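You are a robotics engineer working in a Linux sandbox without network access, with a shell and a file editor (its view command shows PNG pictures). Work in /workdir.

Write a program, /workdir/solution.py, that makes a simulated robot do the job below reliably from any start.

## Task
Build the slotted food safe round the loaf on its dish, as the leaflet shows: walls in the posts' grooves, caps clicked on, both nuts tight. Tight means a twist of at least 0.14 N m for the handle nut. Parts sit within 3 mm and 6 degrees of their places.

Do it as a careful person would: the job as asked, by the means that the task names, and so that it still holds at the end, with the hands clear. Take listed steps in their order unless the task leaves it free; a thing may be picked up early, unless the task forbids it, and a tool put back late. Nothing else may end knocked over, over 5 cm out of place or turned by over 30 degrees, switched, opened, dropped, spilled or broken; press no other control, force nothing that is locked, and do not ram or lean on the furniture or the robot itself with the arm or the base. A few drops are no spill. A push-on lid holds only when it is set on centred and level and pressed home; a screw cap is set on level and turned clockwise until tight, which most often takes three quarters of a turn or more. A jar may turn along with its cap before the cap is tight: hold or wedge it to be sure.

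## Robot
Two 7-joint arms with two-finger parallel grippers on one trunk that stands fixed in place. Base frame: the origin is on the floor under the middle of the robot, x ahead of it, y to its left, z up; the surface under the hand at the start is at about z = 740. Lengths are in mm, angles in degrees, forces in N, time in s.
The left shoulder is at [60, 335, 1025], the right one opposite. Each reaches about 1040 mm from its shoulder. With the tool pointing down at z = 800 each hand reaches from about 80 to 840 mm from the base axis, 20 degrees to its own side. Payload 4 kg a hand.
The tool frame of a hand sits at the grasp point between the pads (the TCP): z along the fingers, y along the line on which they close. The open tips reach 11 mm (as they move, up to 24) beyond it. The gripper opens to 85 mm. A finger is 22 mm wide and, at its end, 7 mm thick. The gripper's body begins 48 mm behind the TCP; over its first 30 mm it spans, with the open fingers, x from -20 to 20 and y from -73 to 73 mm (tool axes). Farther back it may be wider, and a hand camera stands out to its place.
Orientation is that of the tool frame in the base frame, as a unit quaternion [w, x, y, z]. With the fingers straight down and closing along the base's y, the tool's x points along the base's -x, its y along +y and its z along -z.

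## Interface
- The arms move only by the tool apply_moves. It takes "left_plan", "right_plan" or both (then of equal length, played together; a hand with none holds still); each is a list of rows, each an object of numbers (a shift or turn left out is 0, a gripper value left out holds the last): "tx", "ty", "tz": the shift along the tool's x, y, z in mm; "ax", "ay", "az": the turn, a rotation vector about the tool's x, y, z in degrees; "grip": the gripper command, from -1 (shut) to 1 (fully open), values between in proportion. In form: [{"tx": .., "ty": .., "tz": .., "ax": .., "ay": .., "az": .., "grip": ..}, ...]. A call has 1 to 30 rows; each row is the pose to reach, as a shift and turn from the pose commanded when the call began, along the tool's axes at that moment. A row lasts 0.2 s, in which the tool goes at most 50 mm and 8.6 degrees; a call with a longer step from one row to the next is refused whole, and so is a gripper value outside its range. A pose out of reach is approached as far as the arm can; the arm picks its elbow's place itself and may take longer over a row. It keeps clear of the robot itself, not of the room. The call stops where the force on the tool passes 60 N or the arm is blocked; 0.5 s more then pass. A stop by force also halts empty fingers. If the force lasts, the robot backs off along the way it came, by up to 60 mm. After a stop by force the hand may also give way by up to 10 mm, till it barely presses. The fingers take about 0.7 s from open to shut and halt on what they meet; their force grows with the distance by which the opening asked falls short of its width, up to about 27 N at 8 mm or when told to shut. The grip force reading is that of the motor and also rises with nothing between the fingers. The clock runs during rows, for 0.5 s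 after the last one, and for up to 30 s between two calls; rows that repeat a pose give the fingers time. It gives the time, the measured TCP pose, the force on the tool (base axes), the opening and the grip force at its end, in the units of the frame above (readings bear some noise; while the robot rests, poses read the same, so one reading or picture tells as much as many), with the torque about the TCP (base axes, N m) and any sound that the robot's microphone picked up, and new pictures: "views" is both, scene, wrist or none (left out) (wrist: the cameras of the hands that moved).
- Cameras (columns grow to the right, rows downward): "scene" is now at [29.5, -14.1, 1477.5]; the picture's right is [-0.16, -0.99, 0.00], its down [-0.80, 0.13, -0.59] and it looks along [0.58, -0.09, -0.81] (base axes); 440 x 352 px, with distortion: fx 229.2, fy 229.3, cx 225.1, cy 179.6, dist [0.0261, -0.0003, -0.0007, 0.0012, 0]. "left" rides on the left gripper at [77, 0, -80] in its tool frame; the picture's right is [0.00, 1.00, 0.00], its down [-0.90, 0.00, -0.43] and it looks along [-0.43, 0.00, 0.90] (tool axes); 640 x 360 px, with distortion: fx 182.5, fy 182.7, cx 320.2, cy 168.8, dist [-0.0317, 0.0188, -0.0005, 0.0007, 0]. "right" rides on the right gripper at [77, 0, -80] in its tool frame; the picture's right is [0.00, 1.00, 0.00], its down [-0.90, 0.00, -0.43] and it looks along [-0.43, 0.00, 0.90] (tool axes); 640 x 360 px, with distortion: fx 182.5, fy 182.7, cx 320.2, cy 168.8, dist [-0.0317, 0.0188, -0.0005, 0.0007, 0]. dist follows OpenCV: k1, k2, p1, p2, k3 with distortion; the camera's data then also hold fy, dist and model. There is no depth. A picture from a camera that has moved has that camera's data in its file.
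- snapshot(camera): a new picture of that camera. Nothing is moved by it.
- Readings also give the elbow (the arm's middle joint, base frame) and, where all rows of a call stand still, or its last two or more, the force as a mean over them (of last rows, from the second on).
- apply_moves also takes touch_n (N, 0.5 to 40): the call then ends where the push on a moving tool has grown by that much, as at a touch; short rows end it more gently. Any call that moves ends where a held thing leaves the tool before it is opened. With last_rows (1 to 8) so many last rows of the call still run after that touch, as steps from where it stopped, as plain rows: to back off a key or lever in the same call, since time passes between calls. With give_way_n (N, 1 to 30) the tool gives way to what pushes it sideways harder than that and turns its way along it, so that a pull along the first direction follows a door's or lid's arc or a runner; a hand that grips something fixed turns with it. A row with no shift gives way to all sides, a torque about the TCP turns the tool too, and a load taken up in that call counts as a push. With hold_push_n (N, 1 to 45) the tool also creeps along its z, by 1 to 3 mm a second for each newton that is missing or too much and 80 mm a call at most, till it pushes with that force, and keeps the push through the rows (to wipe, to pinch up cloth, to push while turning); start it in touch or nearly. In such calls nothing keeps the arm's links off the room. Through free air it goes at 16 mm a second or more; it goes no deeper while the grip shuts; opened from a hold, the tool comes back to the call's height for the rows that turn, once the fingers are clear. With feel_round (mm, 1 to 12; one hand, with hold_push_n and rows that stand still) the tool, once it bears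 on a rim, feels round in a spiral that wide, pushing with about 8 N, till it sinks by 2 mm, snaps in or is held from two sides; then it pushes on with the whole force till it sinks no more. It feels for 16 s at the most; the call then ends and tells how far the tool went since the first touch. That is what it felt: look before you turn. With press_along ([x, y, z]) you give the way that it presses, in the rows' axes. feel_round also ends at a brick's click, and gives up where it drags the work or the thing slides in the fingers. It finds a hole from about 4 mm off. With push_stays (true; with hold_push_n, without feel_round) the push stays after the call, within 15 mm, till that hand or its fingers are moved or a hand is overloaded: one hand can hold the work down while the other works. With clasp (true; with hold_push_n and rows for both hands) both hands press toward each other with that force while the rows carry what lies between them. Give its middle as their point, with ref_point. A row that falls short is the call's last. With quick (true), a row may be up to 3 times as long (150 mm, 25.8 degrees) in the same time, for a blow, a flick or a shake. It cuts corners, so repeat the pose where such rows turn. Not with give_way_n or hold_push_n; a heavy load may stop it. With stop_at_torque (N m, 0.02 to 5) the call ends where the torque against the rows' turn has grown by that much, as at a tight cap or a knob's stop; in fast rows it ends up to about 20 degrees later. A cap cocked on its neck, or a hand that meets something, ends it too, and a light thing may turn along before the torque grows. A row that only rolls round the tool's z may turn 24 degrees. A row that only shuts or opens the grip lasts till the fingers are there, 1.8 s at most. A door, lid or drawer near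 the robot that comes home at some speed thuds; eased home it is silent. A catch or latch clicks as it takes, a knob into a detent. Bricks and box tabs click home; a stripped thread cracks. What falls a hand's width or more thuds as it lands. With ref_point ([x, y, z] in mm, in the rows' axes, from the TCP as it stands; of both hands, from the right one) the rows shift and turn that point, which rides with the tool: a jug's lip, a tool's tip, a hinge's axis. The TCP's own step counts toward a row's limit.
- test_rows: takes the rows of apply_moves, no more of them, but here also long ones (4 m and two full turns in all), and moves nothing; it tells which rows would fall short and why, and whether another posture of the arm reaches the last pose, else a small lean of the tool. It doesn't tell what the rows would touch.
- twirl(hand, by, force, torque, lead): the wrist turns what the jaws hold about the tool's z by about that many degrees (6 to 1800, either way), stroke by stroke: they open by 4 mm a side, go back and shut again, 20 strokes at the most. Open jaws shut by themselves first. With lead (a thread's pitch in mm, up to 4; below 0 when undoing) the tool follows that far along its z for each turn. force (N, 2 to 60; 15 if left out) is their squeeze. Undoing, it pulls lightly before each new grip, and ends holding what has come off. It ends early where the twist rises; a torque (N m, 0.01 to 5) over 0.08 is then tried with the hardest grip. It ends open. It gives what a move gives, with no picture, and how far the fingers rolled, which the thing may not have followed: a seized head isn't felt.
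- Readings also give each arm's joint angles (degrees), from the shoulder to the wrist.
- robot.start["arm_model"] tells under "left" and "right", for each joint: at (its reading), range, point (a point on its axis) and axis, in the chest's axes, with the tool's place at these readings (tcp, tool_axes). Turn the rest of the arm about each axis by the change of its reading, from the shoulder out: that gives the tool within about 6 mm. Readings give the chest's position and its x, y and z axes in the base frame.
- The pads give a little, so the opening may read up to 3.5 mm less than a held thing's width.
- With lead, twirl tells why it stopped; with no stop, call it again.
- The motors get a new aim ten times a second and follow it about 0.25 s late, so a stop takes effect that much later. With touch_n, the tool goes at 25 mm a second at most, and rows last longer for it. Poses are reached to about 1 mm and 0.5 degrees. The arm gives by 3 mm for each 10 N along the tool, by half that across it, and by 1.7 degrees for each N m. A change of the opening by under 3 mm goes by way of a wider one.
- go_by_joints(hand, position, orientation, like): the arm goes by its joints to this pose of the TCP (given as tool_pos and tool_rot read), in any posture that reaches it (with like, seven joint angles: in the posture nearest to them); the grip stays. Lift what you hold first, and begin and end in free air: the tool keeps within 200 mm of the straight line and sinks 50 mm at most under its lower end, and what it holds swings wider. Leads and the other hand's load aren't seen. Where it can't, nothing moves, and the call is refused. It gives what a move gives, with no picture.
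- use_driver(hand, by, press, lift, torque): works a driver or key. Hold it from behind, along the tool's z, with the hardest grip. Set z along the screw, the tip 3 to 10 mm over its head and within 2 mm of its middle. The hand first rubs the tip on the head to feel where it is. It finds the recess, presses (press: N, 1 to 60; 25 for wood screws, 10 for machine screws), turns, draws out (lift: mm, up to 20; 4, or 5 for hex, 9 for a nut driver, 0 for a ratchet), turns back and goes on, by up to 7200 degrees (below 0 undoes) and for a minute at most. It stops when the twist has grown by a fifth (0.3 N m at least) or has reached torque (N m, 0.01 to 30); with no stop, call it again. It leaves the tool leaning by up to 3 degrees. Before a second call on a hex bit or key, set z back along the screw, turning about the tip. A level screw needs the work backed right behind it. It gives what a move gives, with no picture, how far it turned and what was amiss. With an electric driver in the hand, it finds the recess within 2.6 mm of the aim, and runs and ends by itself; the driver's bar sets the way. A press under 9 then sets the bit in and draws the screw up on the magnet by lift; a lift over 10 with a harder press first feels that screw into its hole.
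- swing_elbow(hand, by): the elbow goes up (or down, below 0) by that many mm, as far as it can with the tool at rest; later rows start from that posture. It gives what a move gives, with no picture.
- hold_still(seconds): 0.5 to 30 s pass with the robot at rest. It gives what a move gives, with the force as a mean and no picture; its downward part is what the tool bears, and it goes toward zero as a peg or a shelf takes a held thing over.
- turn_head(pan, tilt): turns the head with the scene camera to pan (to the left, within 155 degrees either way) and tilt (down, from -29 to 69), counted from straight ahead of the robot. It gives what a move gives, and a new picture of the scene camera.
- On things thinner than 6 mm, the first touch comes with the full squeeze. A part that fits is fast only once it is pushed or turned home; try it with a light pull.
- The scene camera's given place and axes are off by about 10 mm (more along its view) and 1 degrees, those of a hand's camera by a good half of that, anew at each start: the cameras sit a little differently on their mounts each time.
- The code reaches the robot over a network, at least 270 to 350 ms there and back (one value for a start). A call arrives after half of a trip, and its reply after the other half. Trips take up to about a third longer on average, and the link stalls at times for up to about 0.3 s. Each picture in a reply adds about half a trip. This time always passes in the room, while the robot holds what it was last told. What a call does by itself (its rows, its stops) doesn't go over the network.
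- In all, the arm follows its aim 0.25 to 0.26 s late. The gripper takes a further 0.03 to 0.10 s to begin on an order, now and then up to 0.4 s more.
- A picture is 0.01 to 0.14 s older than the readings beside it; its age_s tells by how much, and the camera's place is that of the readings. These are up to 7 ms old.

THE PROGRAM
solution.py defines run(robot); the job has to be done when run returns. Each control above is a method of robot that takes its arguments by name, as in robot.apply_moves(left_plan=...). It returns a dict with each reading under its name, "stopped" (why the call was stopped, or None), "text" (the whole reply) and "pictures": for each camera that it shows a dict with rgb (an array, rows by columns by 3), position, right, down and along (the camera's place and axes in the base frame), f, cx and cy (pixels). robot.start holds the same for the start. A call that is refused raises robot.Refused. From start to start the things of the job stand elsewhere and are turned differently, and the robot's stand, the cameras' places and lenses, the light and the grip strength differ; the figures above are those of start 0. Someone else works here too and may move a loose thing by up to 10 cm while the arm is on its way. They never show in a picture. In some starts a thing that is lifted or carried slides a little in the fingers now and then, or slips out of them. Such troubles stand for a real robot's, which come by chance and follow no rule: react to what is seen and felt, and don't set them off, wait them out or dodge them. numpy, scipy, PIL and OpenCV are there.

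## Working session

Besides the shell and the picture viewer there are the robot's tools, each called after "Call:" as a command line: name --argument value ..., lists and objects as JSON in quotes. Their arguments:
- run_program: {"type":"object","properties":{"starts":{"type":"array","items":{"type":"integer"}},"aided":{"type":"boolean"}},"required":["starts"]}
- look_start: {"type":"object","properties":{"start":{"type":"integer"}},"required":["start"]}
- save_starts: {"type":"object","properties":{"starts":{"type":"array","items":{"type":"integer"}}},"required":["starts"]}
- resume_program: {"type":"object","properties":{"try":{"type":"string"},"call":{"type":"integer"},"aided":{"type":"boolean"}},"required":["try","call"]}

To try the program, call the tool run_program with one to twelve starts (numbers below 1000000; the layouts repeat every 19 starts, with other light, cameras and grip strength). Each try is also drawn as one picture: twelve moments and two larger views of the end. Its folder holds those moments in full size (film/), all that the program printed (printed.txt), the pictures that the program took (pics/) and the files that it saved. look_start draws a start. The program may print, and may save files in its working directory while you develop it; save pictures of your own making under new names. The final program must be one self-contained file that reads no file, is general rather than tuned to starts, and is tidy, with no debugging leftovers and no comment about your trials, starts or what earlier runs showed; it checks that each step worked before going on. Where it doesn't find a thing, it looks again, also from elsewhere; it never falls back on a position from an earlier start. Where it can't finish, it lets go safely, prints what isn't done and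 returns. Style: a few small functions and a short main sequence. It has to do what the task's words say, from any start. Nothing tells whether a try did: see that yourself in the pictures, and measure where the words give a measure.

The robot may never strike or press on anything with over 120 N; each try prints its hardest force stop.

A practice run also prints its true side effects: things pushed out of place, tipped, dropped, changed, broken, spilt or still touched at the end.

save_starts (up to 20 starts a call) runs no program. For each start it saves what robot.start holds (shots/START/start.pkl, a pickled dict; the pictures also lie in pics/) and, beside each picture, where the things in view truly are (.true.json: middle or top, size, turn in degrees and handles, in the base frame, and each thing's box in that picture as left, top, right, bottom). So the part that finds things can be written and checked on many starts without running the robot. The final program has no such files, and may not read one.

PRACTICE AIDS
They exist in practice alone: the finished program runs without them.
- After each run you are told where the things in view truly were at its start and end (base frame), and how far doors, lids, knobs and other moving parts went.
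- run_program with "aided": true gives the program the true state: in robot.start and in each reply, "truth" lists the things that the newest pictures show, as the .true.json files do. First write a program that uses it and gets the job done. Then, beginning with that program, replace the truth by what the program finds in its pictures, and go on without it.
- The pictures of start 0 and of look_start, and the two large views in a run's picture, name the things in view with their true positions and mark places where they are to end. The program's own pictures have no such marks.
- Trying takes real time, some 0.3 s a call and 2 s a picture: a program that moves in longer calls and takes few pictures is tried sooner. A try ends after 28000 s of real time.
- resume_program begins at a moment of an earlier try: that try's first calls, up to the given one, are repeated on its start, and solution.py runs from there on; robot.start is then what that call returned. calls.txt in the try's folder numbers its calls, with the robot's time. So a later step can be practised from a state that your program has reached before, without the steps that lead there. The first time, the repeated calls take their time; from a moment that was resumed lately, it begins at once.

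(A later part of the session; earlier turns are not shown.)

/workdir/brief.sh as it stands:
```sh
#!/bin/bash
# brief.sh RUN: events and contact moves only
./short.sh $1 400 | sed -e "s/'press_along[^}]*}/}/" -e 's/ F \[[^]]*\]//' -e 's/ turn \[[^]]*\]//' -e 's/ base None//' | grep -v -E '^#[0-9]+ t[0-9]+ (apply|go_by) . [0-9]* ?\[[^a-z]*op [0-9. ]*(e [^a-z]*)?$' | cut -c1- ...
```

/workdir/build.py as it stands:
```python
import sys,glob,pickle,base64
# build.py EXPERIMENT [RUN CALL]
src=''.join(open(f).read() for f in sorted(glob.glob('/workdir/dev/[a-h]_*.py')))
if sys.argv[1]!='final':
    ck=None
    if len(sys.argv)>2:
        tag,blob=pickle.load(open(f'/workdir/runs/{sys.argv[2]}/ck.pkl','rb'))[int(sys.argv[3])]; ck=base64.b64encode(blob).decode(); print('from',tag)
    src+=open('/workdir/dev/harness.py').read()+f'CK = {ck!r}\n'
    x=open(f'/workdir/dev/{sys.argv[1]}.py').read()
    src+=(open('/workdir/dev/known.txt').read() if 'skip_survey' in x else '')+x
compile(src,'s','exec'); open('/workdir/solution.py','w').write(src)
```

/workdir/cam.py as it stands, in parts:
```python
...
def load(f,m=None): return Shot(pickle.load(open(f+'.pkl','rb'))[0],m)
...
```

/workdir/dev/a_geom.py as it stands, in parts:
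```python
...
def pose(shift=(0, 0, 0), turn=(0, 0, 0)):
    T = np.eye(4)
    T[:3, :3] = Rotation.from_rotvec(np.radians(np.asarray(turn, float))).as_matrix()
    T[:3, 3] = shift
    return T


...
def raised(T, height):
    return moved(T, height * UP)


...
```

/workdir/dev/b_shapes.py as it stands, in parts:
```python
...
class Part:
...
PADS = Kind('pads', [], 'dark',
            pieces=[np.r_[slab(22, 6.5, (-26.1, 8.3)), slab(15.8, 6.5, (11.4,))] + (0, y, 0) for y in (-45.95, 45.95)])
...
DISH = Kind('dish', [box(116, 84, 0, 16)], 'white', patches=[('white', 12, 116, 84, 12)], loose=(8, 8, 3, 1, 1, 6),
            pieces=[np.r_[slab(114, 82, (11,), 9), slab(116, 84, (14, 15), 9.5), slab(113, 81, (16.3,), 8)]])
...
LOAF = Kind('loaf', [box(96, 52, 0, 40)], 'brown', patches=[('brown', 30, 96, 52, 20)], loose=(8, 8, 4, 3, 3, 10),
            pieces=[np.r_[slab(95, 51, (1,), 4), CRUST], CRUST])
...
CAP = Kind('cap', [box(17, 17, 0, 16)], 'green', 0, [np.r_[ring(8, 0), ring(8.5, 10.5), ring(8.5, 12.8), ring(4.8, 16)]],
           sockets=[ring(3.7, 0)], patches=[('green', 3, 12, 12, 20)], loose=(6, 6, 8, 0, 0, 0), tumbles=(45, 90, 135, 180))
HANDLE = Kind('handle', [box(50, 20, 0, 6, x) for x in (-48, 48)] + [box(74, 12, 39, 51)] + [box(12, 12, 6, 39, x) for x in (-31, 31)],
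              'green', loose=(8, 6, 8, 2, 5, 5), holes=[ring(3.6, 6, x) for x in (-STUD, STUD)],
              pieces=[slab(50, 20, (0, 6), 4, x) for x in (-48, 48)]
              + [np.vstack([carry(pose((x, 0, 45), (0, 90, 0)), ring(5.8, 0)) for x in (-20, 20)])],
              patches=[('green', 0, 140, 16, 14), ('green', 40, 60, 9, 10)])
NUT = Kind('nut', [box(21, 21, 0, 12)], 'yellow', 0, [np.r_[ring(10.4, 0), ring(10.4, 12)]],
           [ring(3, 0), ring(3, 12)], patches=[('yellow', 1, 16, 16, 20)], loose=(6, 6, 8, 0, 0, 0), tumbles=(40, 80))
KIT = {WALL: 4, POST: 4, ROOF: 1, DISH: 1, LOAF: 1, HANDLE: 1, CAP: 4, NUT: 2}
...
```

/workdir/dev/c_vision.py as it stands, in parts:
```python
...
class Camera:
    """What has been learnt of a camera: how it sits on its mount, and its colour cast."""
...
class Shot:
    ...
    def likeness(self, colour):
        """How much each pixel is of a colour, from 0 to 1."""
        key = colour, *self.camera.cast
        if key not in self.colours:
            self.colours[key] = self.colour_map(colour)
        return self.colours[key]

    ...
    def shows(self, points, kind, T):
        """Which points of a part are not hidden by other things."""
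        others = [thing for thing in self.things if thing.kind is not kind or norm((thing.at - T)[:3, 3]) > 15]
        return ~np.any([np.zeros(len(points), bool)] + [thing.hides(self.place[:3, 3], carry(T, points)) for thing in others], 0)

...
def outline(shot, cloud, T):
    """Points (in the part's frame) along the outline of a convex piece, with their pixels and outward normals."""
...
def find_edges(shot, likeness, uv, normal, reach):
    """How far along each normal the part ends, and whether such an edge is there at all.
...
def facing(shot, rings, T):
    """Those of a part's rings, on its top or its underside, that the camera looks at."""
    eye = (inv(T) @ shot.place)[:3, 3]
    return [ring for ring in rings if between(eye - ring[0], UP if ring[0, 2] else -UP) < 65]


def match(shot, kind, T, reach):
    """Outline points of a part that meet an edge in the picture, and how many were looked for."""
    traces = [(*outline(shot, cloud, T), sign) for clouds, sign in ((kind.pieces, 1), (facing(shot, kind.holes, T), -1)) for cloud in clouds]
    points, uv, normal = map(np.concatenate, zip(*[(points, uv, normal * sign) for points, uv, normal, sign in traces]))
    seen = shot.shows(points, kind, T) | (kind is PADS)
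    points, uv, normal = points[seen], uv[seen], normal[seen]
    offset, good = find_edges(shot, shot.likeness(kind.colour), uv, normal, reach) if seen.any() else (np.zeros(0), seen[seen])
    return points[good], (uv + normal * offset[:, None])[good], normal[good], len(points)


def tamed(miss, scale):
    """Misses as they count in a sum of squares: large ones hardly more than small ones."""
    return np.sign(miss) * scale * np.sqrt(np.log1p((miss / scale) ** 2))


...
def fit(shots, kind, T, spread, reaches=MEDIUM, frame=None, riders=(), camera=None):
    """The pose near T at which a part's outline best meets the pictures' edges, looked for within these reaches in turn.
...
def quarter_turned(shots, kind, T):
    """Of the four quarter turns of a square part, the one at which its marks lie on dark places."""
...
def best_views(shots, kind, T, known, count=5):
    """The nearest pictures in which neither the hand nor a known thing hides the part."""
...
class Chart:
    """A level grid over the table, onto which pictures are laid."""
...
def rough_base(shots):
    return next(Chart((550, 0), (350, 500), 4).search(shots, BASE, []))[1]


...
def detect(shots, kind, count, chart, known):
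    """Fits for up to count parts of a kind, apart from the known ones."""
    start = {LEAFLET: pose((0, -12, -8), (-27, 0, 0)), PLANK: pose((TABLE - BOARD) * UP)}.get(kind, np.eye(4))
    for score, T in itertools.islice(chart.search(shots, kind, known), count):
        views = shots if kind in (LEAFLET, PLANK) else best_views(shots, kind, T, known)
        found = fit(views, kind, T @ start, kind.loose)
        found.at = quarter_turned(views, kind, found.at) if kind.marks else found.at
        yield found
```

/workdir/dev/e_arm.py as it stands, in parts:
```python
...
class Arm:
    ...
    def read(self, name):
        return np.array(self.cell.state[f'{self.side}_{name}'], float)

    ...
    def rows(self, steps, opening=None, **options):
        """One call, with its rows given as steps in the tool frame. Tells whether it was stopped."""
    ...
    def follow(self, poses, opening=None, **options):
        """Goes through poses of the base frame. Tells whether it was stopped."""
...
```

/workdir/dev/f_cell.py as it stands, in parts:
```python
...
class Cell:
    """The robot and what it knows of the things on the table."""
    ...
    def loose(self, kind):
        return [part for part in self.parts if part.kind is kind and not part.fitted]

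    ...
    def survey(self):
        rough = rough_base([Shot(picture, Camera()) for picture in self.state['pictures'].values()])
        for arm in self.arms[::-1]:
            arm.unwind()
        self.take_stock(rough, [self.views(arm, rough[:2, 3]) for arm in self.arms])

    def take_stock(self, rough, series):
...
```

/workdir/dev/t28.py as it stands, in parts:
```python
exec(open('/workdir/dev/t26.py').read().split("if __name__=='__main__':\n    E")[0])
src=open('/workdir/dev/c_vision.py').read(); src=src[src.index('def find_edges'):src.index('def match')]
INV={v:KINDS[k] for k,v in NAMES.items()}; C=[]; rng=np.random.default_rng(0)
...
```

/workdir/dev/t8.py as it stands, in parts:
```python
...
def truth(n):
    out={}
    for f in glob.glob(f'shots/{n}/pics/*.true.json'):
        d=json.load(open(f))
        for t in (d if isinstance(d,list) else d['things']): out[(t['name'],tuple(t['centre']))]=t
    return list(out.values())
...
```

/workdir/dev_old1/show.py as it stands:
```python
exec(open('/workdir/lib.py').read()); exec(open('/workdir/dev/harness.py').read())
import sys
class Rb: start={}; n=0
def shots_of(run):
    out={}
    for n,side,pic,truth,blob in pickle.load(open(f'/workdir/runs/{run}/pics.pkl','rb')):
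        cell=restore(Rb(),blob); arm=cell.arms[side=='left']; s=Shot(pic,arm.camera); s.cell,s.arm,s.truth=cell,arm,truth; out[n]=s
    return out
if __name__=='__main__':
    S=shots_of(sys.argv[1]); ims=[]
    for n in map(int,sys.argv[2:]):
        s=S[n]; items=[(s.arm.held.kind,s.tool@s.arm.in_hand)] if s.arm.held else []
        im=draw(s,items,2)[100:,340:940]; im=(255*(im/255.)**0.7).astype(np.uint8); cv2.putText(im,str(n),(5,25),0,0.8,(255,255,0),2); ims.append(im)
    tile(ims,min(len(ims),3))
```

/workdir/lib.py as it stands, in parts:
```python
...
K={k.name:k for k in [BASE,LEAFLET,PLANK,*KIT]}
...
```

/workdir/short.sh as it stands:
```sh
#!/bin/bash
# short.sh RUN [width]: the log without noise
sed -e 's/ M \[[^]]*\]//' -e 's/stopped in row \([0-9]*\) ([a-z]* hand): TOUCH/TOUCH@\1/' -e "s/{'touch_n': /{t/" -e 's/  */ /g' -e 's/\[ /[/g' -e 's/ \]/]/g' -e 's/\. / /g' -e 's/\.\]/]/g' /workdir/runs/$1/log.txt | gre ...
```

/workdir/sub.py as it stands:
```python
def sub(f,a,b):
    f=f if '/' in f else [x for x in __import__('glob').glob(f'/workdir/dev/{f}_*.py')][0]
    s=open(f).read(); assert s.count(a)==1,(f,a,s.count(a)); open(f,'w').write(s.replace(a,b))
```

View /workdir/v/a.png

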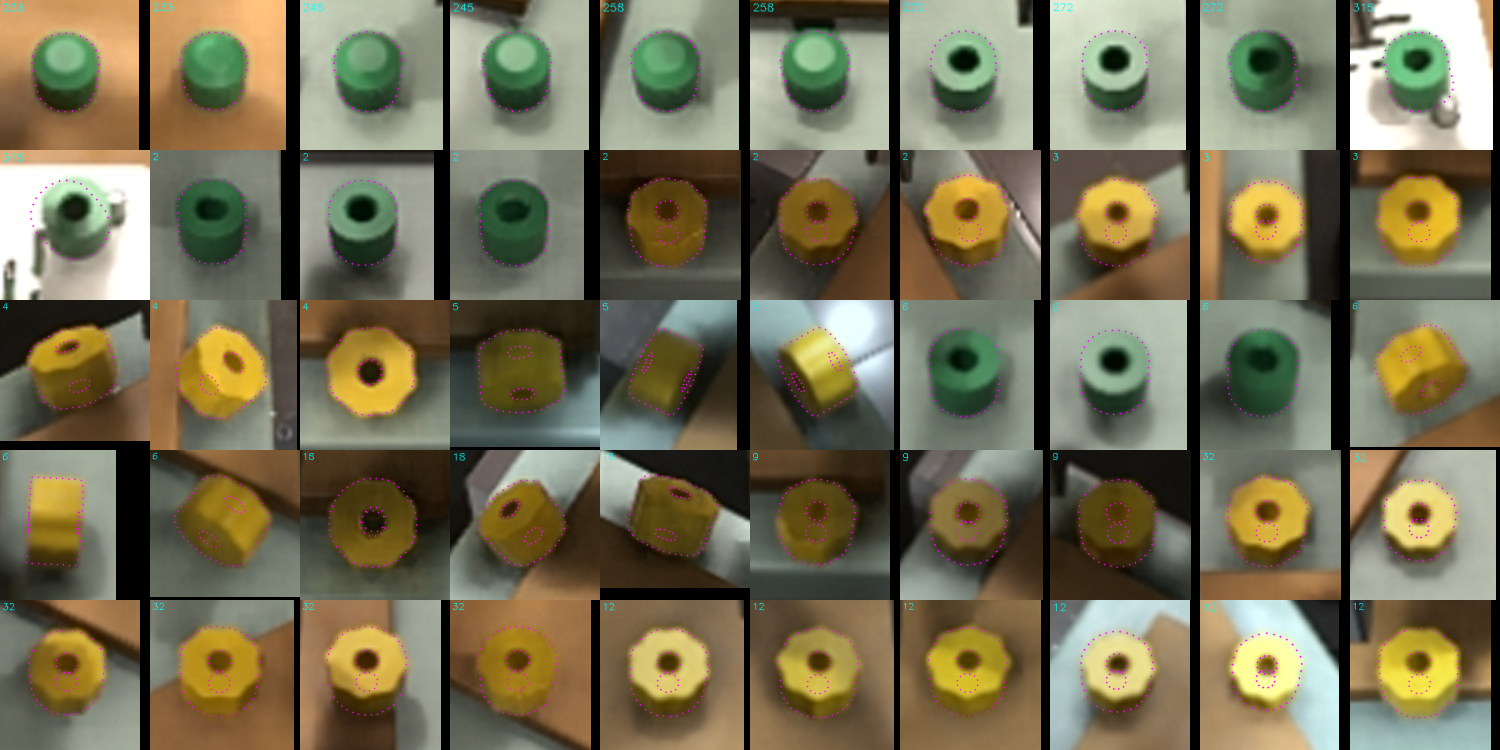

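```bash
cd /workdir && cat > /tmp/e.py <<'E'
from sub import sub
s=open('/workdir/dev/c_vision.py').read()
a=s.index('def match(shot'); b=s.index('def tamed(')
sub('c',s[a:b],'''def match(shot, kind, T, reach):
    """Outline points of a part that meet an edge in the picture, and how many were looked for."""
    traces = [(*outline(shot, cloud, T), sign, dark) for clouds, sign, dark in
              ((kind.pieces, 1, False), (facing(shot, kind.holes, T), -1, False), (facing(shot, kind.sockets, T), 1, True)) for cloud in clouds]
    points, uv, normal, dark = map(np.concatenate, zip(*[(points, uv, normal * sign, np.full(len(uv), dark)) for points, uv, normal, sign, dark in traces]))
    seen = shot.shows(points, kind, T) | (kind is PADS)
    offset, good = np.zeros(len(uv)), np.zeros(len(uv), bool)
    for these, colour in ((seen & ~dark, kind.colour), (seen & dark, 'dark')):
        if these.any():
            offset[these], good[these] = find_edges(shot, shot.likeness(colour), uv[these], normal[these], reach)
    return points[good], (uv + normal * offset[:, None])[good], normal[good], int(seen.sum())


''')
E
PYTHONPATH=/workdir python3 /tmp/e.py; python3 dev/t32.py | grep cap; cat dev/t29.py
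```

```text
233 cap (0, 1) 1.0 65 hollow 0.0 tilt 0 low 749.0 [ 0.4 -0.  -1.   0.   0.   0. ]
245 cap (0, 1) 0.98 66 hollow 0.0 tilt 0 low 739.1 [ 0.1  0.1 -0.9  0.   0.   0. ]
258 cap (0, 1) 0.97 66 hollow 0.0 tilt 0 low 739.3 [ 0.3  0.  -0.7  0.   0.   0. ]
272 cap (0, 1) 0.7 91 hollow 1.0 tilt 179 low 739.8 [  0.3  -0.   -0.1   0.  179.2 180. ]
272 cap (1, 2) 0.77 91 hollow 1.0 tilt 179 low 740.2 [  0.6  -0.1   0.2   0.  179.5 180. ]
272 cap (0, 2) 0.9 92 hollow 1.0 tilt 180 low 740.3 [  0.5   0.1   0.3   0.  180.  180. ]
272 cap (0, 1, 2) 0.8 137 hollow 1.0 tilt 180 low 740.2 [  0.5  -0.    0.2   0.  179.7 180. ]
315 cap (0, 1) 0.7 87 hollow 1.0 tilt 180 low 851.1 [  0.7   0.2   0.1   0.  179.5 180. ]
2 cap (0, 1) 0.96 104 hollow 1.0 tilt 179 low 739.9 [  0.3  -0.4  -0.    0.  179.4 180. ]
2 cap (1, 2) 0.93 104 hollow 1.0 tilt 180 low 739.9 [  0.5  -0.3  -0.    0.  179.5 180. ]
2 cap (0, 2) 0.9 105 hollow 0.84 tilt 180 low 739.7 [  0.5  -0.2  -0.2   0.  179.5 180. ]
2 cap (0, 1, 2) 0.91 157 hollow 1.0 tilt 180 low 739.9 [  0.4  -0.3  -0.1   0.  179.8 180. ]
6 cap (0, 1) 0.78 106 hollow 1.0 tilt 180 low 739.8 [  0.5   0.5  -0.2   0.  180.  180. ]
6 cap (1, 2) 0.78 106 hollow 1.0 tilt 179 low 740.0 [  0.6   0.4   0.1   0.  179.2 180. ]
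6 cap (0, 2) 0.88 111 hollow 1.0 tilt 180 low 740.1 [  0.5   0.3   0.1   0.  179.6 180. ]
6 cap (0, 1, 2) 0.81 161 hollow 1.0 tilt 180 low 740.0 [  0.6   0.4   0.    0.  179.6 180. ]
exec(open('/workdir/dev/t8.py').read().split("if __name__")[0])
import time,sys
class R: pass
NAMES={'wall':'slotted wall','post':'corner post','roof':'slotted roof','dish':'cake dish','loaf':'carrot cake loaf','handle':'bow handle','cap':'rod cap','nut':'handle nut'}
for n in map(int,sys.argv[1:]) if sys.argv[1:] else ALL:
    c,S,cams=survey(n); t=time.time(); tr=truth(n); r=R(); r.start=pickle.load(open(f'shots/{n}/start.pkl','rb')); cell=Cell(r)
    cell.take_stock(rough_base([Shot(p,Camera()) for p in r.start['pictures'].values()]),[S['right'],S['left']])
    old=[Part(K[a],b) for a,b in pickle.load(open(f'/workdir/data/det{n}.pk','rb'))]
    print(n,round(time.time()-t),end=' ')
    for k in [BASE,PLANK,LEAFLET,*KIT]:
        new=[p for p in cell.parts+[cell.board] if p.kind is k]; e=[]
        for o in old:
            if o.kind is k:
                p=min(new,key=lambda p:gap(p.at,o.at)); e.append((gap(p.at,o.at),abs(wrap(yaw_of(p.at)-yaw_of(o.at),k.period)) if k.period else 0))
        print(k.name,len(new),'%.1f/%.0f'%tuple(np.max(e,0)),end=' ')
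    print(flush=True)
```

```bash
cd /workdir && cat dev/t8.py | head -20; cat > dev/t33.py <<'E'
exec(open('/workdir/dev/t8.py').read().split("if __name__")[0])
import time,sys
class R: pass
_search=Chart.search
def search(self,shots,kind,known):
    if kind in (LOAF,NUT,HANDLE,CAP,DISH): print(kind.name,[(round(s,2),T[:2,3].round().tolist()) for s,T in itertools.islice(_search(self,shots,kind,known),KIT[kind]+2)])
    return _search(self,shots,kind,known)
Chart.search=search
for n in map(int,sys.argv[1:]):
    c,S,cams=survey(n); t=time.time(); tr=truth(n); r=R(); r.start=pickle.load(open(f'shots/{n}/start.pkl','rb')); cell=Cell(r)
    cell.take_stock(rough_base([Shot(p,Camera()) for p in r.start['pictures'].values()]),[S['right'],S['left']])
    old=[Part(K[a],b) for a,b in pickle.load(open(f'/workdir/data/det{n}.pk','rb'))]
    print([p.at[:3,3] for p in old if p.kind is LOAF],[p.at[:3,3] for p in cell.loose(LOAF)],[t for t in tr if 'loaf' in str(t)])
E
python3 dev/t33.py 15
```

```text
exec(open('/workdir/lib.py').read())
import json
def truth(n):
    out={}
    for f in glob.glob(f'shots/{n}/pics/*.true.json'):
        d=json.load(open(f))
        for t in (d if isinstance(d,list) else d['things']): out[(t['name'],tuple(t['centre']))]=t
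    return list(out.values())
def px(shots,T,pts):
    v=[]
    for s in shots:
        uv=s.project(carry(T,pts))[None]; c=sample(s.rgb,uv); ok=s.inside(uv)&(c.max(-1)>90)
        v.append(np.c_[sample(s.ratios,uv)[ok]-s.camera.cast,c[ok][:,1]])
    return np.concatenate(v)
if __name__=='__main__':
  print(truth(0)[0])
  for n in ALL:
    T,shots=calibrated(n); tr=truth(n)
    for sh in (shots[:6],shots[6:]):
        tab=px(sh,T,np.r_[block((140,-500,-10),(160,480,-10),8),block((-200,450,-10),(160,490,-10),8),block((-200,-520,-10),(160,-490,-10),8)])
dish [(0.64, [322.0, -244.0]), (0.22, [256.0, -36.0]), (0.21, [606.0, -670.0])]
loaf [(0.49, [358.0, -512.0]), (0.49, [734.0, 530.0]), (0.42, [828.0, 530.0])]
handle [(0.44, [384.0, 6.0]), (0.14, [630.0, 320.0])]
cap [(0.87, [528.0, 170.0]), (0.86, [424.0, 140.0]), (0.83, [648.0, 354.0]), (0.75, [280.0, 202.0]), (0.19, [658.0, 374.0])]
nut [(0.75, [328.0, 156.0]), (0.68, [774.0, 280.0])]
[array([749.27, 549.22, 741.38])] [array([ 356.47, -510.5 ,  751.13])] [{'name': 'carrot cake loaf', 'centre': [356.0, -515.0, 769.0], 'size': [96.0, 52.0, 40.0], 'yaw': 89.0, 'tilt': 12, 'foot_top_z': [740.0, 799.0]}]
```

```bash
cd /workdir && cat > dev/t33.py <<'E'
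exec(open('/workdir/dev/t8.py').read().split("if __name__")[0])
import time,sys
class R: pass
_detect=detect; _search=Chart.search; SC=[]
def search(self,shots,kind,known):
    for s,T in _search(self,shots,kind,known): SC.append(s); yield s,T
Chart.search=search
def detect(shots,kind,count,chart,known):
    SC.clear(); F=list(_detect(shots,kind,count+2*(kind in KIT),chart,known))
    if kind in KIT:
        k=int(np.argmin([f.share for f in F[:count]]))
        print(kind.name,'%.2f/%.2f'%(SC[count-1],F[k].share),*['(%.2f/%.2f)'%(s,f.share) for s,f in zip(SC[count:],F[count:]) if s>0.5*SC[count-1]],end=' ')
    return F[:count]
for n in map(int,sys.argv[1:]):
    c,S,cams=survey(n); t=time.time(); tr=truth(n); r=R(); r.start=pickle.load(open(f'shots/{n}/start.pkl','rb')); cell=Cell(r)
    print(n,end=' ')
    cell.take_stock(rough_base([Shot(p,Camera()) for p in r.start['pictures'].values()]),[S['right'],S['left']]); print(flush=True)
E
(python3 dev/t33.py 0 1 2 3 4 5 6 7 8 9 > /tmp/a.txt &  python3 dev/t33.py 10 11 12 14 15 16 17 18 32 42 > /tmp/b.txt; wait); cat /tmp/a.txt /tmp/b.txt
```

```text
0 wall 0.55/0.72 post 0.57/0.71 roof 0.88/0.95 dish 0.63/0.89 loaf 0.70/0.67 (0.44/0.05) (0.38/0.04) handle 0.52/0.69 cap 0.81/0.93 nut 0.62/0.52 
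1 wall 0.53/0.71 (0.28/0.07) post 0.56/0.73 roof 0.85/0.97 dish 0.62/0.87 loaf 0.67/0.71 (0.36/0.07) handle 0.50/0.76 cap 0.77/0.70 nut 0.73/0.71 
2 wall 0.50/0.70 (0.29/0.07) (0.29/0.08) post 0.51/0.77 roof 0.77/0.95 dish 0.79/0.91 loaf 0.62/0.66 (0.42/0.08) (0.38/0.06) handle 0.49/0.86 cap 0.82/0.88 nut 0.66/0.37 
3 wall 0.55/0.68 (0.32/0.10) (0.29/0.16) post 0.55/0.67 roof 0.87/0.97 dish 0.60/0.90 loaf 0.59/0.70 (0.46/0.08) (0.39/0.05) handle 0.56/0.72 cap 0.73/0.79 (0.65/0.47) nut 0.65/0.57 
4 wall 0.56/0.67 (0.31/0.20) post 0.57/0.86 roof 0.87/0.98 dish 0.67/0.88 loaf 0.57/0.68 (0.43/0.05) handle 0.55/0.74 cap 0.81/0.92 nut 0.78/0.53 
5 wall 0.56/0.70 (0.31/0.05) post 0.59/0.78 roof 0.88/0.93 dish 0.77/0.79 loaf 0.69/0.69 (0.42/0.05) (0.39/0.09) handle 0.55/0.76 cap 0.82/0.91 nut 0.71/0.31 
6 wall 0.55/0.66 (0.31/0.07) (0.31/0.04) post 0.53/0.80 roof 0.88/0.98 dish 0.76/0.91 loaf 0.67/0.70 (0.45/0.08) (0.39/0.07) handle 0.51/0.79 cap 0.71/0.72 nut 0.75/0.57 
7 wall 0.54/0.73 (0.28/0.14) post 0.55/0.82 roof 0.86/0.94 dish 0.67/0.77 loaf 0.64/0.63 (0.44/0.08) (0.34/0.05) handle 0.50/0.76 cap 0.75/0.87 nut 0.74/0.69 
8 wall 0.54/0.59 (0.31/0.04) post 0.60/0.80 roof 0.87/0.97 dish 0.72/0.84 loaf 0.70/0.68 (0.46/0.10) (0.40/0.08) handle 0.56/0.74 cap 0.82/0.85 nut 0.72/0.65 
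9 wall 0.53/0.64 (0.32/0.04) (0.29/0.15) post 0.58/0.77 roof 0.84/0.92 dish 0.71/0.84 loaf 0.67/0.64 (0.45/0.11) handle 0.51/0.82 cap 0.75/0.85 nut 0.59/0.55 
10 wall 0.53/0.69 (0.32/0.05) (0.28/0.04) post 0.58/0.76 roof 0.86/0.95 dish 0.64/0.80 loaf 0.67/0.66 (0.35/0.06) handle 0.49/0.77 cap 0.76/0.69 nut 0.80/0.72 
11 wall 0.53/0.65 (0.28/0.18) post 0.55/0.72 roof 0.83/0.93 dish 0.62/0.87 loaf 0.59/0.61 (0.44/0.10) handle 0.55/0.87 cap 0.81/0.96 nut 0.71/0.81 
12 wall 0.52/0.76 (0.29/0.08) post 0.57/0.89 roof 0.86/0.98 dish 0.60/0.86 loaf 0.70/0.65 (0.42/0.08) (0.41/0.05) handle 0.52/0.79 cap 0.84/0.97 nut 0.61/0.37 
14 wall 0.52/0.70 (0.29/0.18) (0.29/0.07) post 0.58/0.76 roof 0.87/0.92 dish 0.76/0.94 loaf 0.69/0.68 (0.43/0.14) (0.41/0.07) handle 0.53/0.79 cap 0.76/0.85 (0.43/0.14) nut 0.75/0.74 
15 wall 0.52/0.72 (0.27/0.15) (0.26/0.13) post 0.56/0.64 roof 0.82/0.91 dish 0.64/0.87 loaf 0.49/0.64 (0.49/0.06) (0.42/0.15) handle 0.44/0.74 cap 0.75/0.86 nut 0.68/0.27 
16 wall 0.51/0.63 (0.29/0.07) (0.27/0.06) post 0.53/0.77 roof 0.78/0.94 dish 0.72/0.92 loaf 0.60/0.72 (0.30/0.07) handle 0.46/0.58 cap 0.70/0.79 nut 0.67/0.58 
17 wall 0.55/0.71 (0.28/0.06) post 0.56/0.70 roof 0.87/0.94 dish 0.65/0.86 loaf 0.68/0.66 (0.45/0.11) handle 0.43/0.70 cap 0.83/0.95 nut 0.77/0.70 
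18 wall 0.53/0.75 (0.28/0.12) post 0.56/0.83 roof 0.88/0.94 dish 0.74/0.91 loaf 0.70/0.69 (0.44/0.07) (0.37/0.08) handle 0.51/0.82 cap 0.80/0.90 nut 0.77/0.39 
32 wall 0.51/0.69 (0.32/0.12) (0.30/0.09) post 0.57/0.83 roof 0.86/0.93 dish 0.71/0.88 loaf 0.68/0.64 (0.45/0.07) handle 0.47/0.70 cap 0.81/0.80 nut 0.70/0.42 
42 wall 0.56/0.66 post 0.54/0.77 roof 0.84/0.98 dish 0.62/0.82 loaf 0.59/0.73 (0.49/0.03) (0.42/0.08) handle 0.54/0.74 cap 0.80/0.92 nut 0.76/0.47 
```

```bash
cd /workdir && cat > /tmp/e.py <<'E'
from sub import sub
s=open('/workdir/dev/c_vision.py').read()
a=s.index('    for score, T in itertools.islice(chart.search')
sub('c',s[a:],'''    ranked = []
    for score, T in itertools.islice(chart.search(shots, kind, known), count + 2 * (kind in KIT)):
        views = best_views(shots, kind, T, known) if kind in KIT else shots
        found = fit(views, kind, T @ start, kind.loose)
        found.at = quarter_turned(views, kind, found.at) if kind.marks else found.at
        ranked.append((score + found.share / 2, found))
    return [found for _, found in sorted(ranked, key=lambda pair: -pair[0])[:count]]
''')
E
PYTHONPATH=/workdir python3 /tmp/e.py; grep -l twirl runs/*/log.txt runs/*/printed.txt 2>/dev/null; grep -h -A1 -E 'twirl|stop_at_torque' runs/01[234]_*/log.txt | cut -c1-420 | tail -30
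```

```text
runs/014_start14/log.txt
--
#301 t742 twirl r  {'by': 80, 'force': 30, 'torque': 0.17, 'lead': 1.5} [ 520.4 -131.5  888.4] F [-0.7 -0.5  0.9] M [ 0.   -0.03 -0.03] op 32.80 0.10  fingers rolled=80.0 strokes=2
   TEXT fingers rolled: 80.0 | strokes: 2
--
#304 t752 twirl r  {'by': 80, 'force': 30, 'torque': 0.17, 'lead': 1.5} [ 520.2 -131.7  887.9] F [ 1.1 -0.6  0.5] M [-0.02  0.01 -0.02] op 32.40 0.00  fingers rolled=80.0 strokes=2
   TEXT fingers rolled: 80.0 | strokes: 2
--
#306 t762 twirl r  {'by': 80, 'force': 30, 'torque': 0.17, 'lead': 1.5} [ 520.4 -132.   887.7] F [ 0.1 -0.6 -0.5] M [-0.01  0.    0.  ] op 32.20 0.00  fingers rolled=80.0 strokes=2
   TEXT fingers rolled: 80.0 | strokes: 2
--
#308 t772 twirl r  {'by': 80, 'force': 30, 'torque': 0.17, 'lead': 1.5} [ 520.3 -132.4  887.4] F [-0.1 -0.6  0.4] M [-0.01 -0.02 -0.02] op 32.60 0.10  fingers rolled=80.0 strokes=2
   TEXT fingers rolled: 80.0 | strokes: 2
--
#310 t782 twirl r  {'by': 80, 'force': 30, 'torque': 0.17, 'lead': 1.5} [ 520.5 -131.8  887.2] F [-0.8 -0.3  0.3] M [0.01 0.01 0.01] op 33.00 0.00  fingers rolled=80.0 strokes=2
   TEXT fingers rolled: 80.0 | strokes: 2
--
#313 t792 twirl r  {'by': 80, 'force': 30, 'torque': 0.17, 'lead': 1.5} [ 520.2 -132.1  887. ] F [-0.8  0.   0.5] M [ 0.01 -0.02 -0.02] op 32.20 0.00  fingers rolled=80.0 strokes=2
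   TEXT fingers rolled: 80.0 | strokes: 2
--
#315 t802 twirl r  {'by': 80, 'force': 30, 'torque': 0.17, 'lead': 1.5} [ 520.7 -131.9  886.5] F [-1.2  0.1  0.9] M [ 0.   -0.03  0.01] op 31.20 0.10  fingers rolled=80.0 strokes=2
   TEXT fingers rolled: 80.0 | strokes: 2
--
#317 t812 twirl r  {'by': 80, 'force': 30, 'torque': 0.17, 'lead': 1.5} [ 520.8 -132.1  886.1] F [ 0.2 -0.3 -0.1] M [ 0.01 -0.01  0.  ] op 32.10 0.00  fingers rolled=80.0 strokes=2
   TEXT fingers rolled: 80.0 | strokes: 2
--
#319 t821 twirl r  {'by': 80, 'force': 30, 'torque': 0.17, 'lead': 1.5} [ 520.7 -132.1  886.1] F [-0.5 -0.3 -0.6] M [0.01 0.04 0.02] op 33.00 0.00  fingers rolled=80.0 strokes=2
   TEXT fingers rolled: 80.0 | strokes: 2
--
#322 t832 twirl r  {'by': 80, 'force': 30, 'torque': 0.17, 'lead': 1.5} [ 520.8 -132.2  885.9] F [ 0.  -1.6 -0.2] M [0.   0.01 0.02] op 32.40 0.00  fingers rolled=80.0 strokes=2
   TEXT fingers rolled: 80.0 | strokes: 2
```

```bash
cd /workdir && cat > /tmp/e.py <<'E'
from sub import sub
sub('h','''        arm.rows([np.eye(4), pose((0, 0, -3.5))], 30)
''','''        arm.follow([arm.aim, raised(arm.aim, (tool - arm.aim)[2, 3])], 30)
''')
E
PYTHONPATH=/workdir python3 /tmp/e.py; python3 dev/fake.py 6 2>&1 | tail -3; python3 build.py x8 020_start120 231
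```

```text
t 984.950000000002 calls 435 pics 82 cpu 26.062135134
from roof
```

Call:
resume_program --try "020_start120" --call 231 --aided true

```text
start 120: the program ran to its end; ended at 1057 s after 177 calls; force stops 0; side effects: none; picture: runs/021_start120/film.png
truly, at the start (base frame, mm): cake dish middle [397.0, -270.0, 758.0], turned -86.0 degrees; carrot cake loaf middle [480.0, -486.0, 770.0], turned 47.0 degrees; corner post middle [387.0, 30.0, 792.0], turned -90.0 degrees; corner post middle [387.0, -28.0, 792.0], turned -180.0 degrees; corner post middle [387.0, -86.0, 792.0], turned 90.0 degrees; corner post middle [387.0, -144.0, 792.0], turned 0.0 degrees; slotted wall middle [369.0, 270.0, 792.0], turned -90.0 degrees; slotted wall middle [414.0, 270.0, 792.0], turned -90.0 degrees; slotted wall middle [459.0, 270.0, 792.0], turned -90.0 degrees; slotted wall middle [504.0, 270.0, 792.0], turned -90.0 degrees; slotted roof middle [587.0, -305.0, 761.0], turned -87.0 degrees; bow handle middle [542.0, 69.0, 776.0], turned -9.0 degrees; rod cap middle [721.0, 374.0, 748.0], turned 81.0 degrees; rod cap middle [721.0, 198.0, 748.0], turned 130.0 degrees; rod cap middle [477.0, 402.0, 748.0], turned 154.0 degrees; rod cap middle [358.0, 73.0, 758.0], turned -35.0 degrees
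truly, at the end (base frame, mm): carrot cake loaf middle [577.0, -71.0, 786.0], turned -89.0 degrees; corner post middle [500.0, 3.0, 804.0], turned -88.0 degrees; corner post middle [650.0, 5.0, 804.0], turned -179.0 degrees; corner post middle [502.0, -148.0, 804.0], turned 1.0 degrees; slotted wall middle [651.0, -69.0, 804.0], turned -89.0 degrees; slotted wall middle [575.0, 5.0, 804.0], turned 1.0 degrees; slotted wall middle [501.0, -73.0, 804.0], turned -89.0 degrees; slotted roof middle [576.0, -71.0, 858.0], turned -89.0 degrees; bow handle middle [542.0, 69.0, 776.0], turned -9.0 degrees; rod cap middle [498.0, 44.0, 758.0], turned 61.0 degrees; rod cap middle [500.0, 2.0, 859.0], turned 132.0 degrees; rod cap middle [502.0, -148.0, 859.0], turned -72.0 degrees; rod cap middle [652.0, -145.0, 859.0], turned -34.0 degrees; handle nut middle [538.0, 249.0, 756.0], turned 99.0 degrees; handle nut middle [610.0, 385.0, 750.0], turned -4.0 degrees
Trouble: the cap is not in its place
Trouble: no hand gets at the cap
Trouble: no hand gets at the cap
Trouble: no hand gets at the cap
Trouble: no hand gets at the cap
Trouble: no hand gets at the cap
Not done: cap, handle, nut (no hand gets at the cap)
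```

```bash
cd /workdir; ./brief.sh 021_start120 190 | head -125
```

```text
SIGHT cap right 1.27 [359 73 750]
 tumbled cap share 1.00 65 mid [358.6 73.4 757.5] was [359 73 758] tilt 0.00 yaw 0.00
 VS cap [0.6 0.4 0 0 0 0]
TAKE cap right 1.27 grip 0.00 [358.6 73.4 750] tilt 0.00 lean 0.00 -> [-75 -75 101 0 0 180] lean 0.00
#238 t586 apply r 11 {t6} [358.2 73.3 777.6] op 30.30 0.10 e [0.1 -0.1 -0.3] 0.2
 fit cap share 0.91 32 shift [0 0.4 0.3] at [649.1 -147 876.6] yaw -90.53
 fit roof share 1.00 158 shift [0.4 0.1 -0] at [573.6 -71.4 847] yaw -90.46
#243 t596 apply r 4 {t3} [647.8 -145.8 896] op 16.70 22.90 e [0.4 1.4 1.5] 0.2
 VS cap [1.1 -0.1 -0.4 0 0.6 0] base [1.6 -0.4 -0 0.5 0 0]
 off [0.41 1.39]
#244 t599 apply r 13 {t6} [647 -147 879.8] op 16.70 22.70 TOUCH@10 e [-0.4 0.2 -0] 0.2
HEIGHT -0.20 off [-0.39 0.19]
#245 t601 apply r 6 {tnp.float64(13.8)} [646.8 -146.8 878.4] op 16.70 23.00 TOUCH@6 heard=snap e [-0.6 0.4 0] 0.2
CLICK True
 fit roof share 1.00 171 shift [0 -0.1 0] at [573.7 -71.6 847] yaw -90.42
 fit cap share 1.00 33 shift [-0.8 0 0.2] at [647.4 -147.1 851.2] yaw -90.29
 VS cap [1.1 -0.1 -0 0 0 0] base [1.7 0.4 -0 -0.4 0 0]
== CK 248 cap wall 53 cpu 5
SIGHT cap left 1.83 [721 373.2 740]
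 tumbled cap share 0.97 67 mid [721.4 374 747.9] was [721 373.2 748] tilt 0.00 yaw 0.00
 VS cap [0.4 -0 0 0 0 0]
TAKE cap left 1.43 grip 0.00 [721.4 374 740] tilt 0.00 lean 0.00 -> [75 75 101 0 0 90] lean 0.00
#254 t626 apply l 11 {t6} [721.8 375.4 767.2] op 29.80 0.00 e [0.5 1 -0.8] 0.2
 fit cap share 0.00 22 shift [-0 -0 -0] at [498.7 3.7 877] yaw 179.70
 fit cap share 0.00 22 shift [-0 -0 -0] at [498.7 3.7 877] yaw 179.70
 fit roof share 1.00 155 shift [-0.6 0.1 -0] at [573 -71.5 847] yaw -90.25
#260 t636 apply l 4 {t3} [498.4 3.7 894.7] op 15.30 16.50 e [-0.7 -0.6 0.1] 0.1
 VS cap None
 off [-0.66 -0.56]
#261 t639 apply l 13 {t6} [498.7 4.1 883.1] op 15.30 15.90 TOUCH@9 e [-0.4 -0.2 0] 0.1
HEIGHT 3.04 off [-0.36 -0.16]
#262 t641 apply l 6 {t14.0} [498.7 4.1 883] op 15.30 15.20 TOUCH@6 e [-0.4 -0.2 -0] 0.1
#263 t643 apply l 6 {tnp.float64(19.25)} [498.9 4.1 883] op 15.30 16.30 TOUCH@6 e [-0.2 -0.2 -0] 0.1
#264 t646 apply l 6 {t28.0} [498.9 4.2 882.9] op 15.30 16.00 e [0 0 0] 0.0
CLICK False
#265 t648 apply l 4 [497.8 4.2 914.5] op 30.20 0.20 heard=thud e [0 0 0] 0.0
 fit roof share 1.00 163 shift [-0.3 0.2 -0] at [572.7 -71.3 847] yaw -90.25
 fit cap share 0.00 35 shift [0 0 -0] at [498.1 4 851] yaw 179.75
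 fit roof share 1.00 870 shift [0.6 0 -0] at [573.3 -71.3 847] yaw -90.22
 fit roof share 1.00 870 shift [0 0 -0] at [573.4 -71.3 847] yaw -90.21
 fit cap share 0.00 89 shift [-0 0 -0] at [498.6 4 851] yaw 179.79
!! TROUBLE in put the cap is not in its place
LET_GO
 fit roof share 1.00 893 shift [0 -0.1 0] at [573.4 -71.4 847] yaw -90.21
SIGHT cap left 2.37 [721.5 198 740]
 tumbled cap share 1.00 66 mid [721 198 747.6] was [721.5 198 748] tilt 0.00 yaw 0.00
 VS cap [-0 -0 0 0 0 0]
TAKE cap left 1.96 grip 0.00 [721 198 740] tilt 0.00 lean 0.00 -> [75 75 101 0 0 90] lean 0.00
#287 t708 apply l 10 {t6} [720.5 197.4 769] op 30.20 0.00 e [-0.5 -1 0.9] 0.2
 fit cap share 0.87 31 shift [0.4 -0 0.3] at [498.1 4.4 876.3] yaw 179.88
 fit roof share 1.00 157 shift [-0.5 -0 -0] at [572.9 -71.4 847] yaw -90.24
#292 t717 apply l 4 {t3} [496.7 5 895.2] op 16.60 22.50 e [-0.7 0.6 -0.9] 0.3
 VS cap [0.1 -0.6 0.3 0 0.2 0]
 off [-0.73 0.62]
#293 t720 apply l 13 {t6} [497.4 4.2 881.8] op 16.60 22.80 TOUCH@10 e [-0 -0.2 0] 0.2
HEIGHT 0.19 off [-0.03 -0.18]
#294 t722 apply l 6 {tnp.float64(13.45)} [497.3 4 880.5] op 16.60 22.40 TOUCH@6 heard=snap e [-0.1 -0.4 -0] 0.4
CLICK True
 fit roof share 1.00 171 shift [-0.1 0.1 -0] at [572.8 -71.3 847] yaw -90.20
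 fit cap share 1.00 33 shift [0.1 -0.2 0.2] at [498.2 3.7 851.2] yaw -179.96
 VS cap [0.1 -0.1 -0 0 0 0]
== CK 297 cap wall 256 cpu 12
SIGHT cap left 2.15 [477.6 401.9 740]
 tumbled cap share 0.83 52 mid [477.9 400.5 747.6] was [477.6 401.9 748] tilt 169.64 yaw 161.21
 VS cap [0.9 -1.5 0.7 0 169.6 180]
TAKE cap left 1.50 grip 1.20 [477.2 401.8 756.6] tilt 169.64 lean 19.70 -> STOP [181 181 12 28 105 -20] lean 42.00
#303 t747 apply l 10 {t6} [480.9 392.7 770.2] op 30.00 0.00 e [-0 -1.4 1] 0.0
SET_DOWN [392.3 110.1 762]
#308 t762 apply l 2 {t3} [387.9 104.2 797.1] op 16.30 23.10 e [-0.8 -0 -0.4] 0.2
#309 t764 apply l 13 {t6} [388.5 104.4 779.4] op 16.30 22.60 TOUCH@10 e [-0.2 0.2 -0] 0.2
== CK 311 cap wall 309 cpu 16
SIGHT cap None inf [392.3 110.1 763]
 tumbled cap share 1.00 62 mid [392 111.7 758.2] was [396.1 116.6 760.5] tilt 88.19 yaw 57.48
 VS cap [0 -0.3 0.4 0 88.2 90]
TAKE cap left 2.75 grip 1.20 [387.4 105.2 758.2] tilt 88.19 lean 43.19 -> STOP [-179 180 0 0 0 -90] lean 45.00
#317 t786 apply l 10 {t6} [400.5 125 774.9] op 29.50 0.00 e [-0.6 0.1 0.3] 0.1
SET_DOWN [392.6 -249.9 750]
#321 t795 apply l 2 {t3} [374.6 -249.3 794.2] op 16.60 23.50 e [-1.6 0.3 0.2] 0.1
#322 t798 apply l 13 {t6} [375.9 -249.4 774.8] op 16.60 22.60 TOUCH@12 e [-0.3 0.2 -0] 0.4
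== CK 324 cap wall 361 cpu 20
SIGHT cap left 1.89 [392.6 -249.9 750]
 tumbled cap share 1.00 66 mid [392.2 -249.9 757.7] was [392.6 -249.9 758] tilt 0.00 yaw 0.00
 VS cap [0.2 -0.9 0 0 0 0]
TAKE cap left 1.87 grip 0.00 [392.2 -249.9 750] tilt 0.00 lean 0.00 -> [-75 75 101 -0 -0 -90] lean 0.00
#329 t816 apply l 11 {t6} [392.5 -248.9 778.4] op 30.00 0.10 e [0.3 0.6 0.2] 0.2
 fit cap share 0.94 32 shift [-0.9 -0 -0.1] at [496.7 -146 876.6] yaw 0.06
 fit roof share 0.78 188 shift [0.1 -0.5 0] at [572.9 -71.9 847] yaw -90.13
#335 t826 apply l 4 {t3} [498.7 -146.7 896.6] op 16.80 23.00 e [-0 -0.3 0.7] 0.3
 VS cap [-0.2 -1 -0.4 0 0.5 0]
 off [-0.03 -0.32]
#336 t828 apply l 13 {t6} [498.1 -146.6 886.9] op 16.80 22.60 TOUCH@7 e [-0.6 -0.2 0] 0.2
#337 t833 apply l 3 {'hold_push_n': 10, 'feel_round': 3, } [502.5 -147.1 880.4] op 16.80 22.70 stopped in row 3 (left hand): it sank and bears again, or is held from two sides; the commanded
 TEXT left joints allow a turn about the tool's z of: [60.0, -330.0] | the left tool went since the first touch: [3.6, 0.0, -1.0] | heard: snap | stopped in row 3 (left hand): it sank and be
#338 t835 apply l 5 {t6} [502.5 -147.1 880.3] op 16.80 23.00 TOUCH@3 e [0 0 -0] 0.2
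HEIGHT -1.15 off [3.77 -0.72]
#339 t837 apply l 6 {tnp.float64(13.95)} [502.5 -147.1 880.2] op 16.80 22.90 TOUCH@6 e [0 0 0] 0.2
#340 t840 apply l 6 {tnp.float64(19.95)} [502.7 -147.3 880] op 16.80 23.00 e [0 0 0] 0.0
#341 t842 apply l 6 {tnp.float64(19.15)} [503.7 -147.6 875.2] op 16.80 22.70 e [1 -0.3 7.2] 0.4
CLICK False
 fit roof share 0.54 233 shift [2.3 0.3 -0] at [575.3 -71.6 847] yaw -89.82
 fit roof share 0.93 233 shift [3.8 0.5 0] at [576.8 -71.4 847] yaw -88.84
 fit cap share 0.96 27 shift [-0.1 -0.2 -1.2] at [503.2 -148.1 849.8] yaw 1.55
 VS cap [1.3 0.1 -0 0 0 0]
== CK 344 cap wall 453 cpu 22
 fit cap share 0.78 32 shift [-1.4 -0.8 0.4] at [499.3 43.2 750.4] yaw 164.71
 fit cap share 0.09 94 shift [-2.6 3 -0] at [484.2 21.6 851] yaw 47.06
 fit cap share 0.25 77 shift [-7.5 -1.8 12.4] at [659.3 -51.2 863.4] yaw 47.06
SIGHT cap left 4.21 [499.3 43.2 750]
 tumbled cap share 1.00 48 mid [498.3 43.5 758.6] was [499.3 43.2 758] tilt 94.04 yaw -93.18
 VS cap [0.3 -0.5 0.8 0 94 88]
!! TROUBLE in bring no hand gets at the cap
LET_GO
 fit roof share 1.00 807 shift [0.2 0.6 0] at [577 -70.8 847] yaw -88.92
SIGHT cap None inf [505.5 40.1 759.3]
 tumbled cap share 1.00 23 mid [500.5 41.8 756.8] was [498.3 43.5 758.8] tilt 48.09 yaw -30.21
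 VS cap [2.5 -2.2 -1.2 0 48.1 88]
!! TROUBLE in bring no hand gets at the cap
LET_GO
 fit roof share 0.99 807 shift [0.1 -0.1 0] at [577 -70.9 847] yaw -88.90
SIGHT cap None inf [495.3 44.7 751.5]
 tumbled cap share 1.00 22 mid [500.8 42 755.5] was [500.5 41.8 756.8] tilt 49.88 yaw -30.23
 VS cap [2.8 -2 -2.5 0 49.9 88]
!! TROUBLE in bring no hand gets at the cap
LET_GO
 fit roof share 1.00 811 shift [-0 -0.1 -0] at [577 -70.9 847] yaw -88.89
```

```bash
cd /workdir && grep -B3 -A1 -h 'left the tool' runs/*/log.txt | cut -c1-250; sed -n '/^#254 /,/^#260 /p' runs/021_start120/log.txt | cut -c1-200; python3 dev/show.py 021_start120 242 259 334
```

```text
#251 t533 apply l 3 {'touch_n': 6} [403.6 386.  767.9] F [0.2 0.1 0.3] M [-0.01  0.02 -0.01] op 30.00 0.10 
#252 t534 apply l 1  [403.7 386.  768. ] F [-0.3  0.4  0.6] M [ 0.    0.05 -0.04] op 17.10 38.80 
#253 t536 apply l 3  [405.  385.9 798.8] F [0.2 0.3 0.2] M [-0.04 -0.01  0.01] op 17.10 39.20 
#254 t540 apply l 23  [571.6  41.  923.5] F [-1.5 -1.2 -1.9] M [ 0.2  -0.12  0.03] op 0.00 31.60 stopped in row 20 (left hand): the held thing left the tool; the commanded pose is now the measured one heard=thud
Traceback (most recent call last):
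--
    ~~~~~~~~~~^^^^^^^^^^^^^^^^^^^^^^^^^^^^^^^^^^^^^^^^^^^^^^^^^^^^^^^^^^^^^
  File "solution.py", line 585, in travel
    raise Trouble(f'the {self.side} hand did not get through: {self.cell.state["stopped"]}')
<run_path>.Trouble: the left hand did not get through: stopped in row 20 (left hand): the held thing left the tool; the commanded pose is now the measured one

--
#186 t464 apply r 10 {'touch_n': 6} [368.3 265.4 828.6] F [ 0.2 -0.6 -0.4] M [-0.02 -0.03  0.  ] op 15.50 0.00  e [-2.7 -2.7 -5.3] 0.5
#187 t466 apply r 1  [368.7 265.4 828.7] F [ 1.5 -0.4 -0.1] M [ 0.03 -0.1   0.02] op 3.30 17.90  e [-2.3 -2.7 -5.2] 0.6
#188 t467 apply r 3  [369.5 266.7 868.3] F [ 0.9  0.6 -0.5] M [ 0.02  0.01 -0.01] op 2.60 17.80  e [-1.5 -1.4 -5.6] 0.3
#189 t470 apply r 17  [513.2  96.8 968.8] F [ 2.6 -3.1 -0.8] M [0.37 0.3  0.07] op 0.00 19.00 stopped in row 10 (right hand): the held thing left the tool; the commanded pose is now the measured one heard=thud e [-1.  -1.1 -6.8] 0.7
!! TROUBLE in put the wall slipped out of the fingers
#254 t626 apply l 11 {'touch_n': 6} [721.8 375.4 767.2] F [-0.5  0.   0.6] M [-0.03  0.03  0.  ] op 29.80 0.00  e [ 0.5  1.  -0.8] 0.2
#255 t627 apply l 1  [721.8 375.4 767.4] F [-0.7 -1.1  0.8] M [0.01 0.01 0.01] op 16.70 22.50  e [ 0.5  1.  -0.6] 0.2
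#256 t628 apply l 3  [721.7 374.2 809.1] F [-0.3 -0.5  0. ] M [0.02 0.   0.  ] op 16.70 22.90  e [ 0.4 -0.2  1.1] 0.2
#257 t633 apply l 17  [501.5   2.4 902. ] F [0.2 1.2 0.7] M [-0.01 -0.04  0.01] op 15.30 16.30  e [ 1.6 -2.  -2.4] 0.1
#258 t634 go_by l   [499.5   4.2 905.2] F [ 0.2 -1.3 -0.6] M [ 0.02 -0.01  0.01] op 15.30 16.00 
#259 look left
   fit cap share 0.00 22 shift [-0. -0. -0.] turn [-0.  0. -0.] at [498.7   3.7 877. ] yaw 179.70
   fit cap share 0.00 22 shift [-0. -0. -0.] turn [-0.  0. -0.] at [498.7   3.7 877. ] yaw 179.70
   fit roof share 1.00 155 shift [-0.6  0.1 -0. ] turn [0.  0.  0.2] at [573.  -71.5 847. ] yaw -90.25
#260 t636 apply l 4 {'touch_n': 3} [498.4   3.7 894.7] F [ 0.6 -0.5  0.5] M [ 0.02  0.02 -0.03] op 15.30 16.50  e [-0.7 -0.6  0.1] 0.1
```

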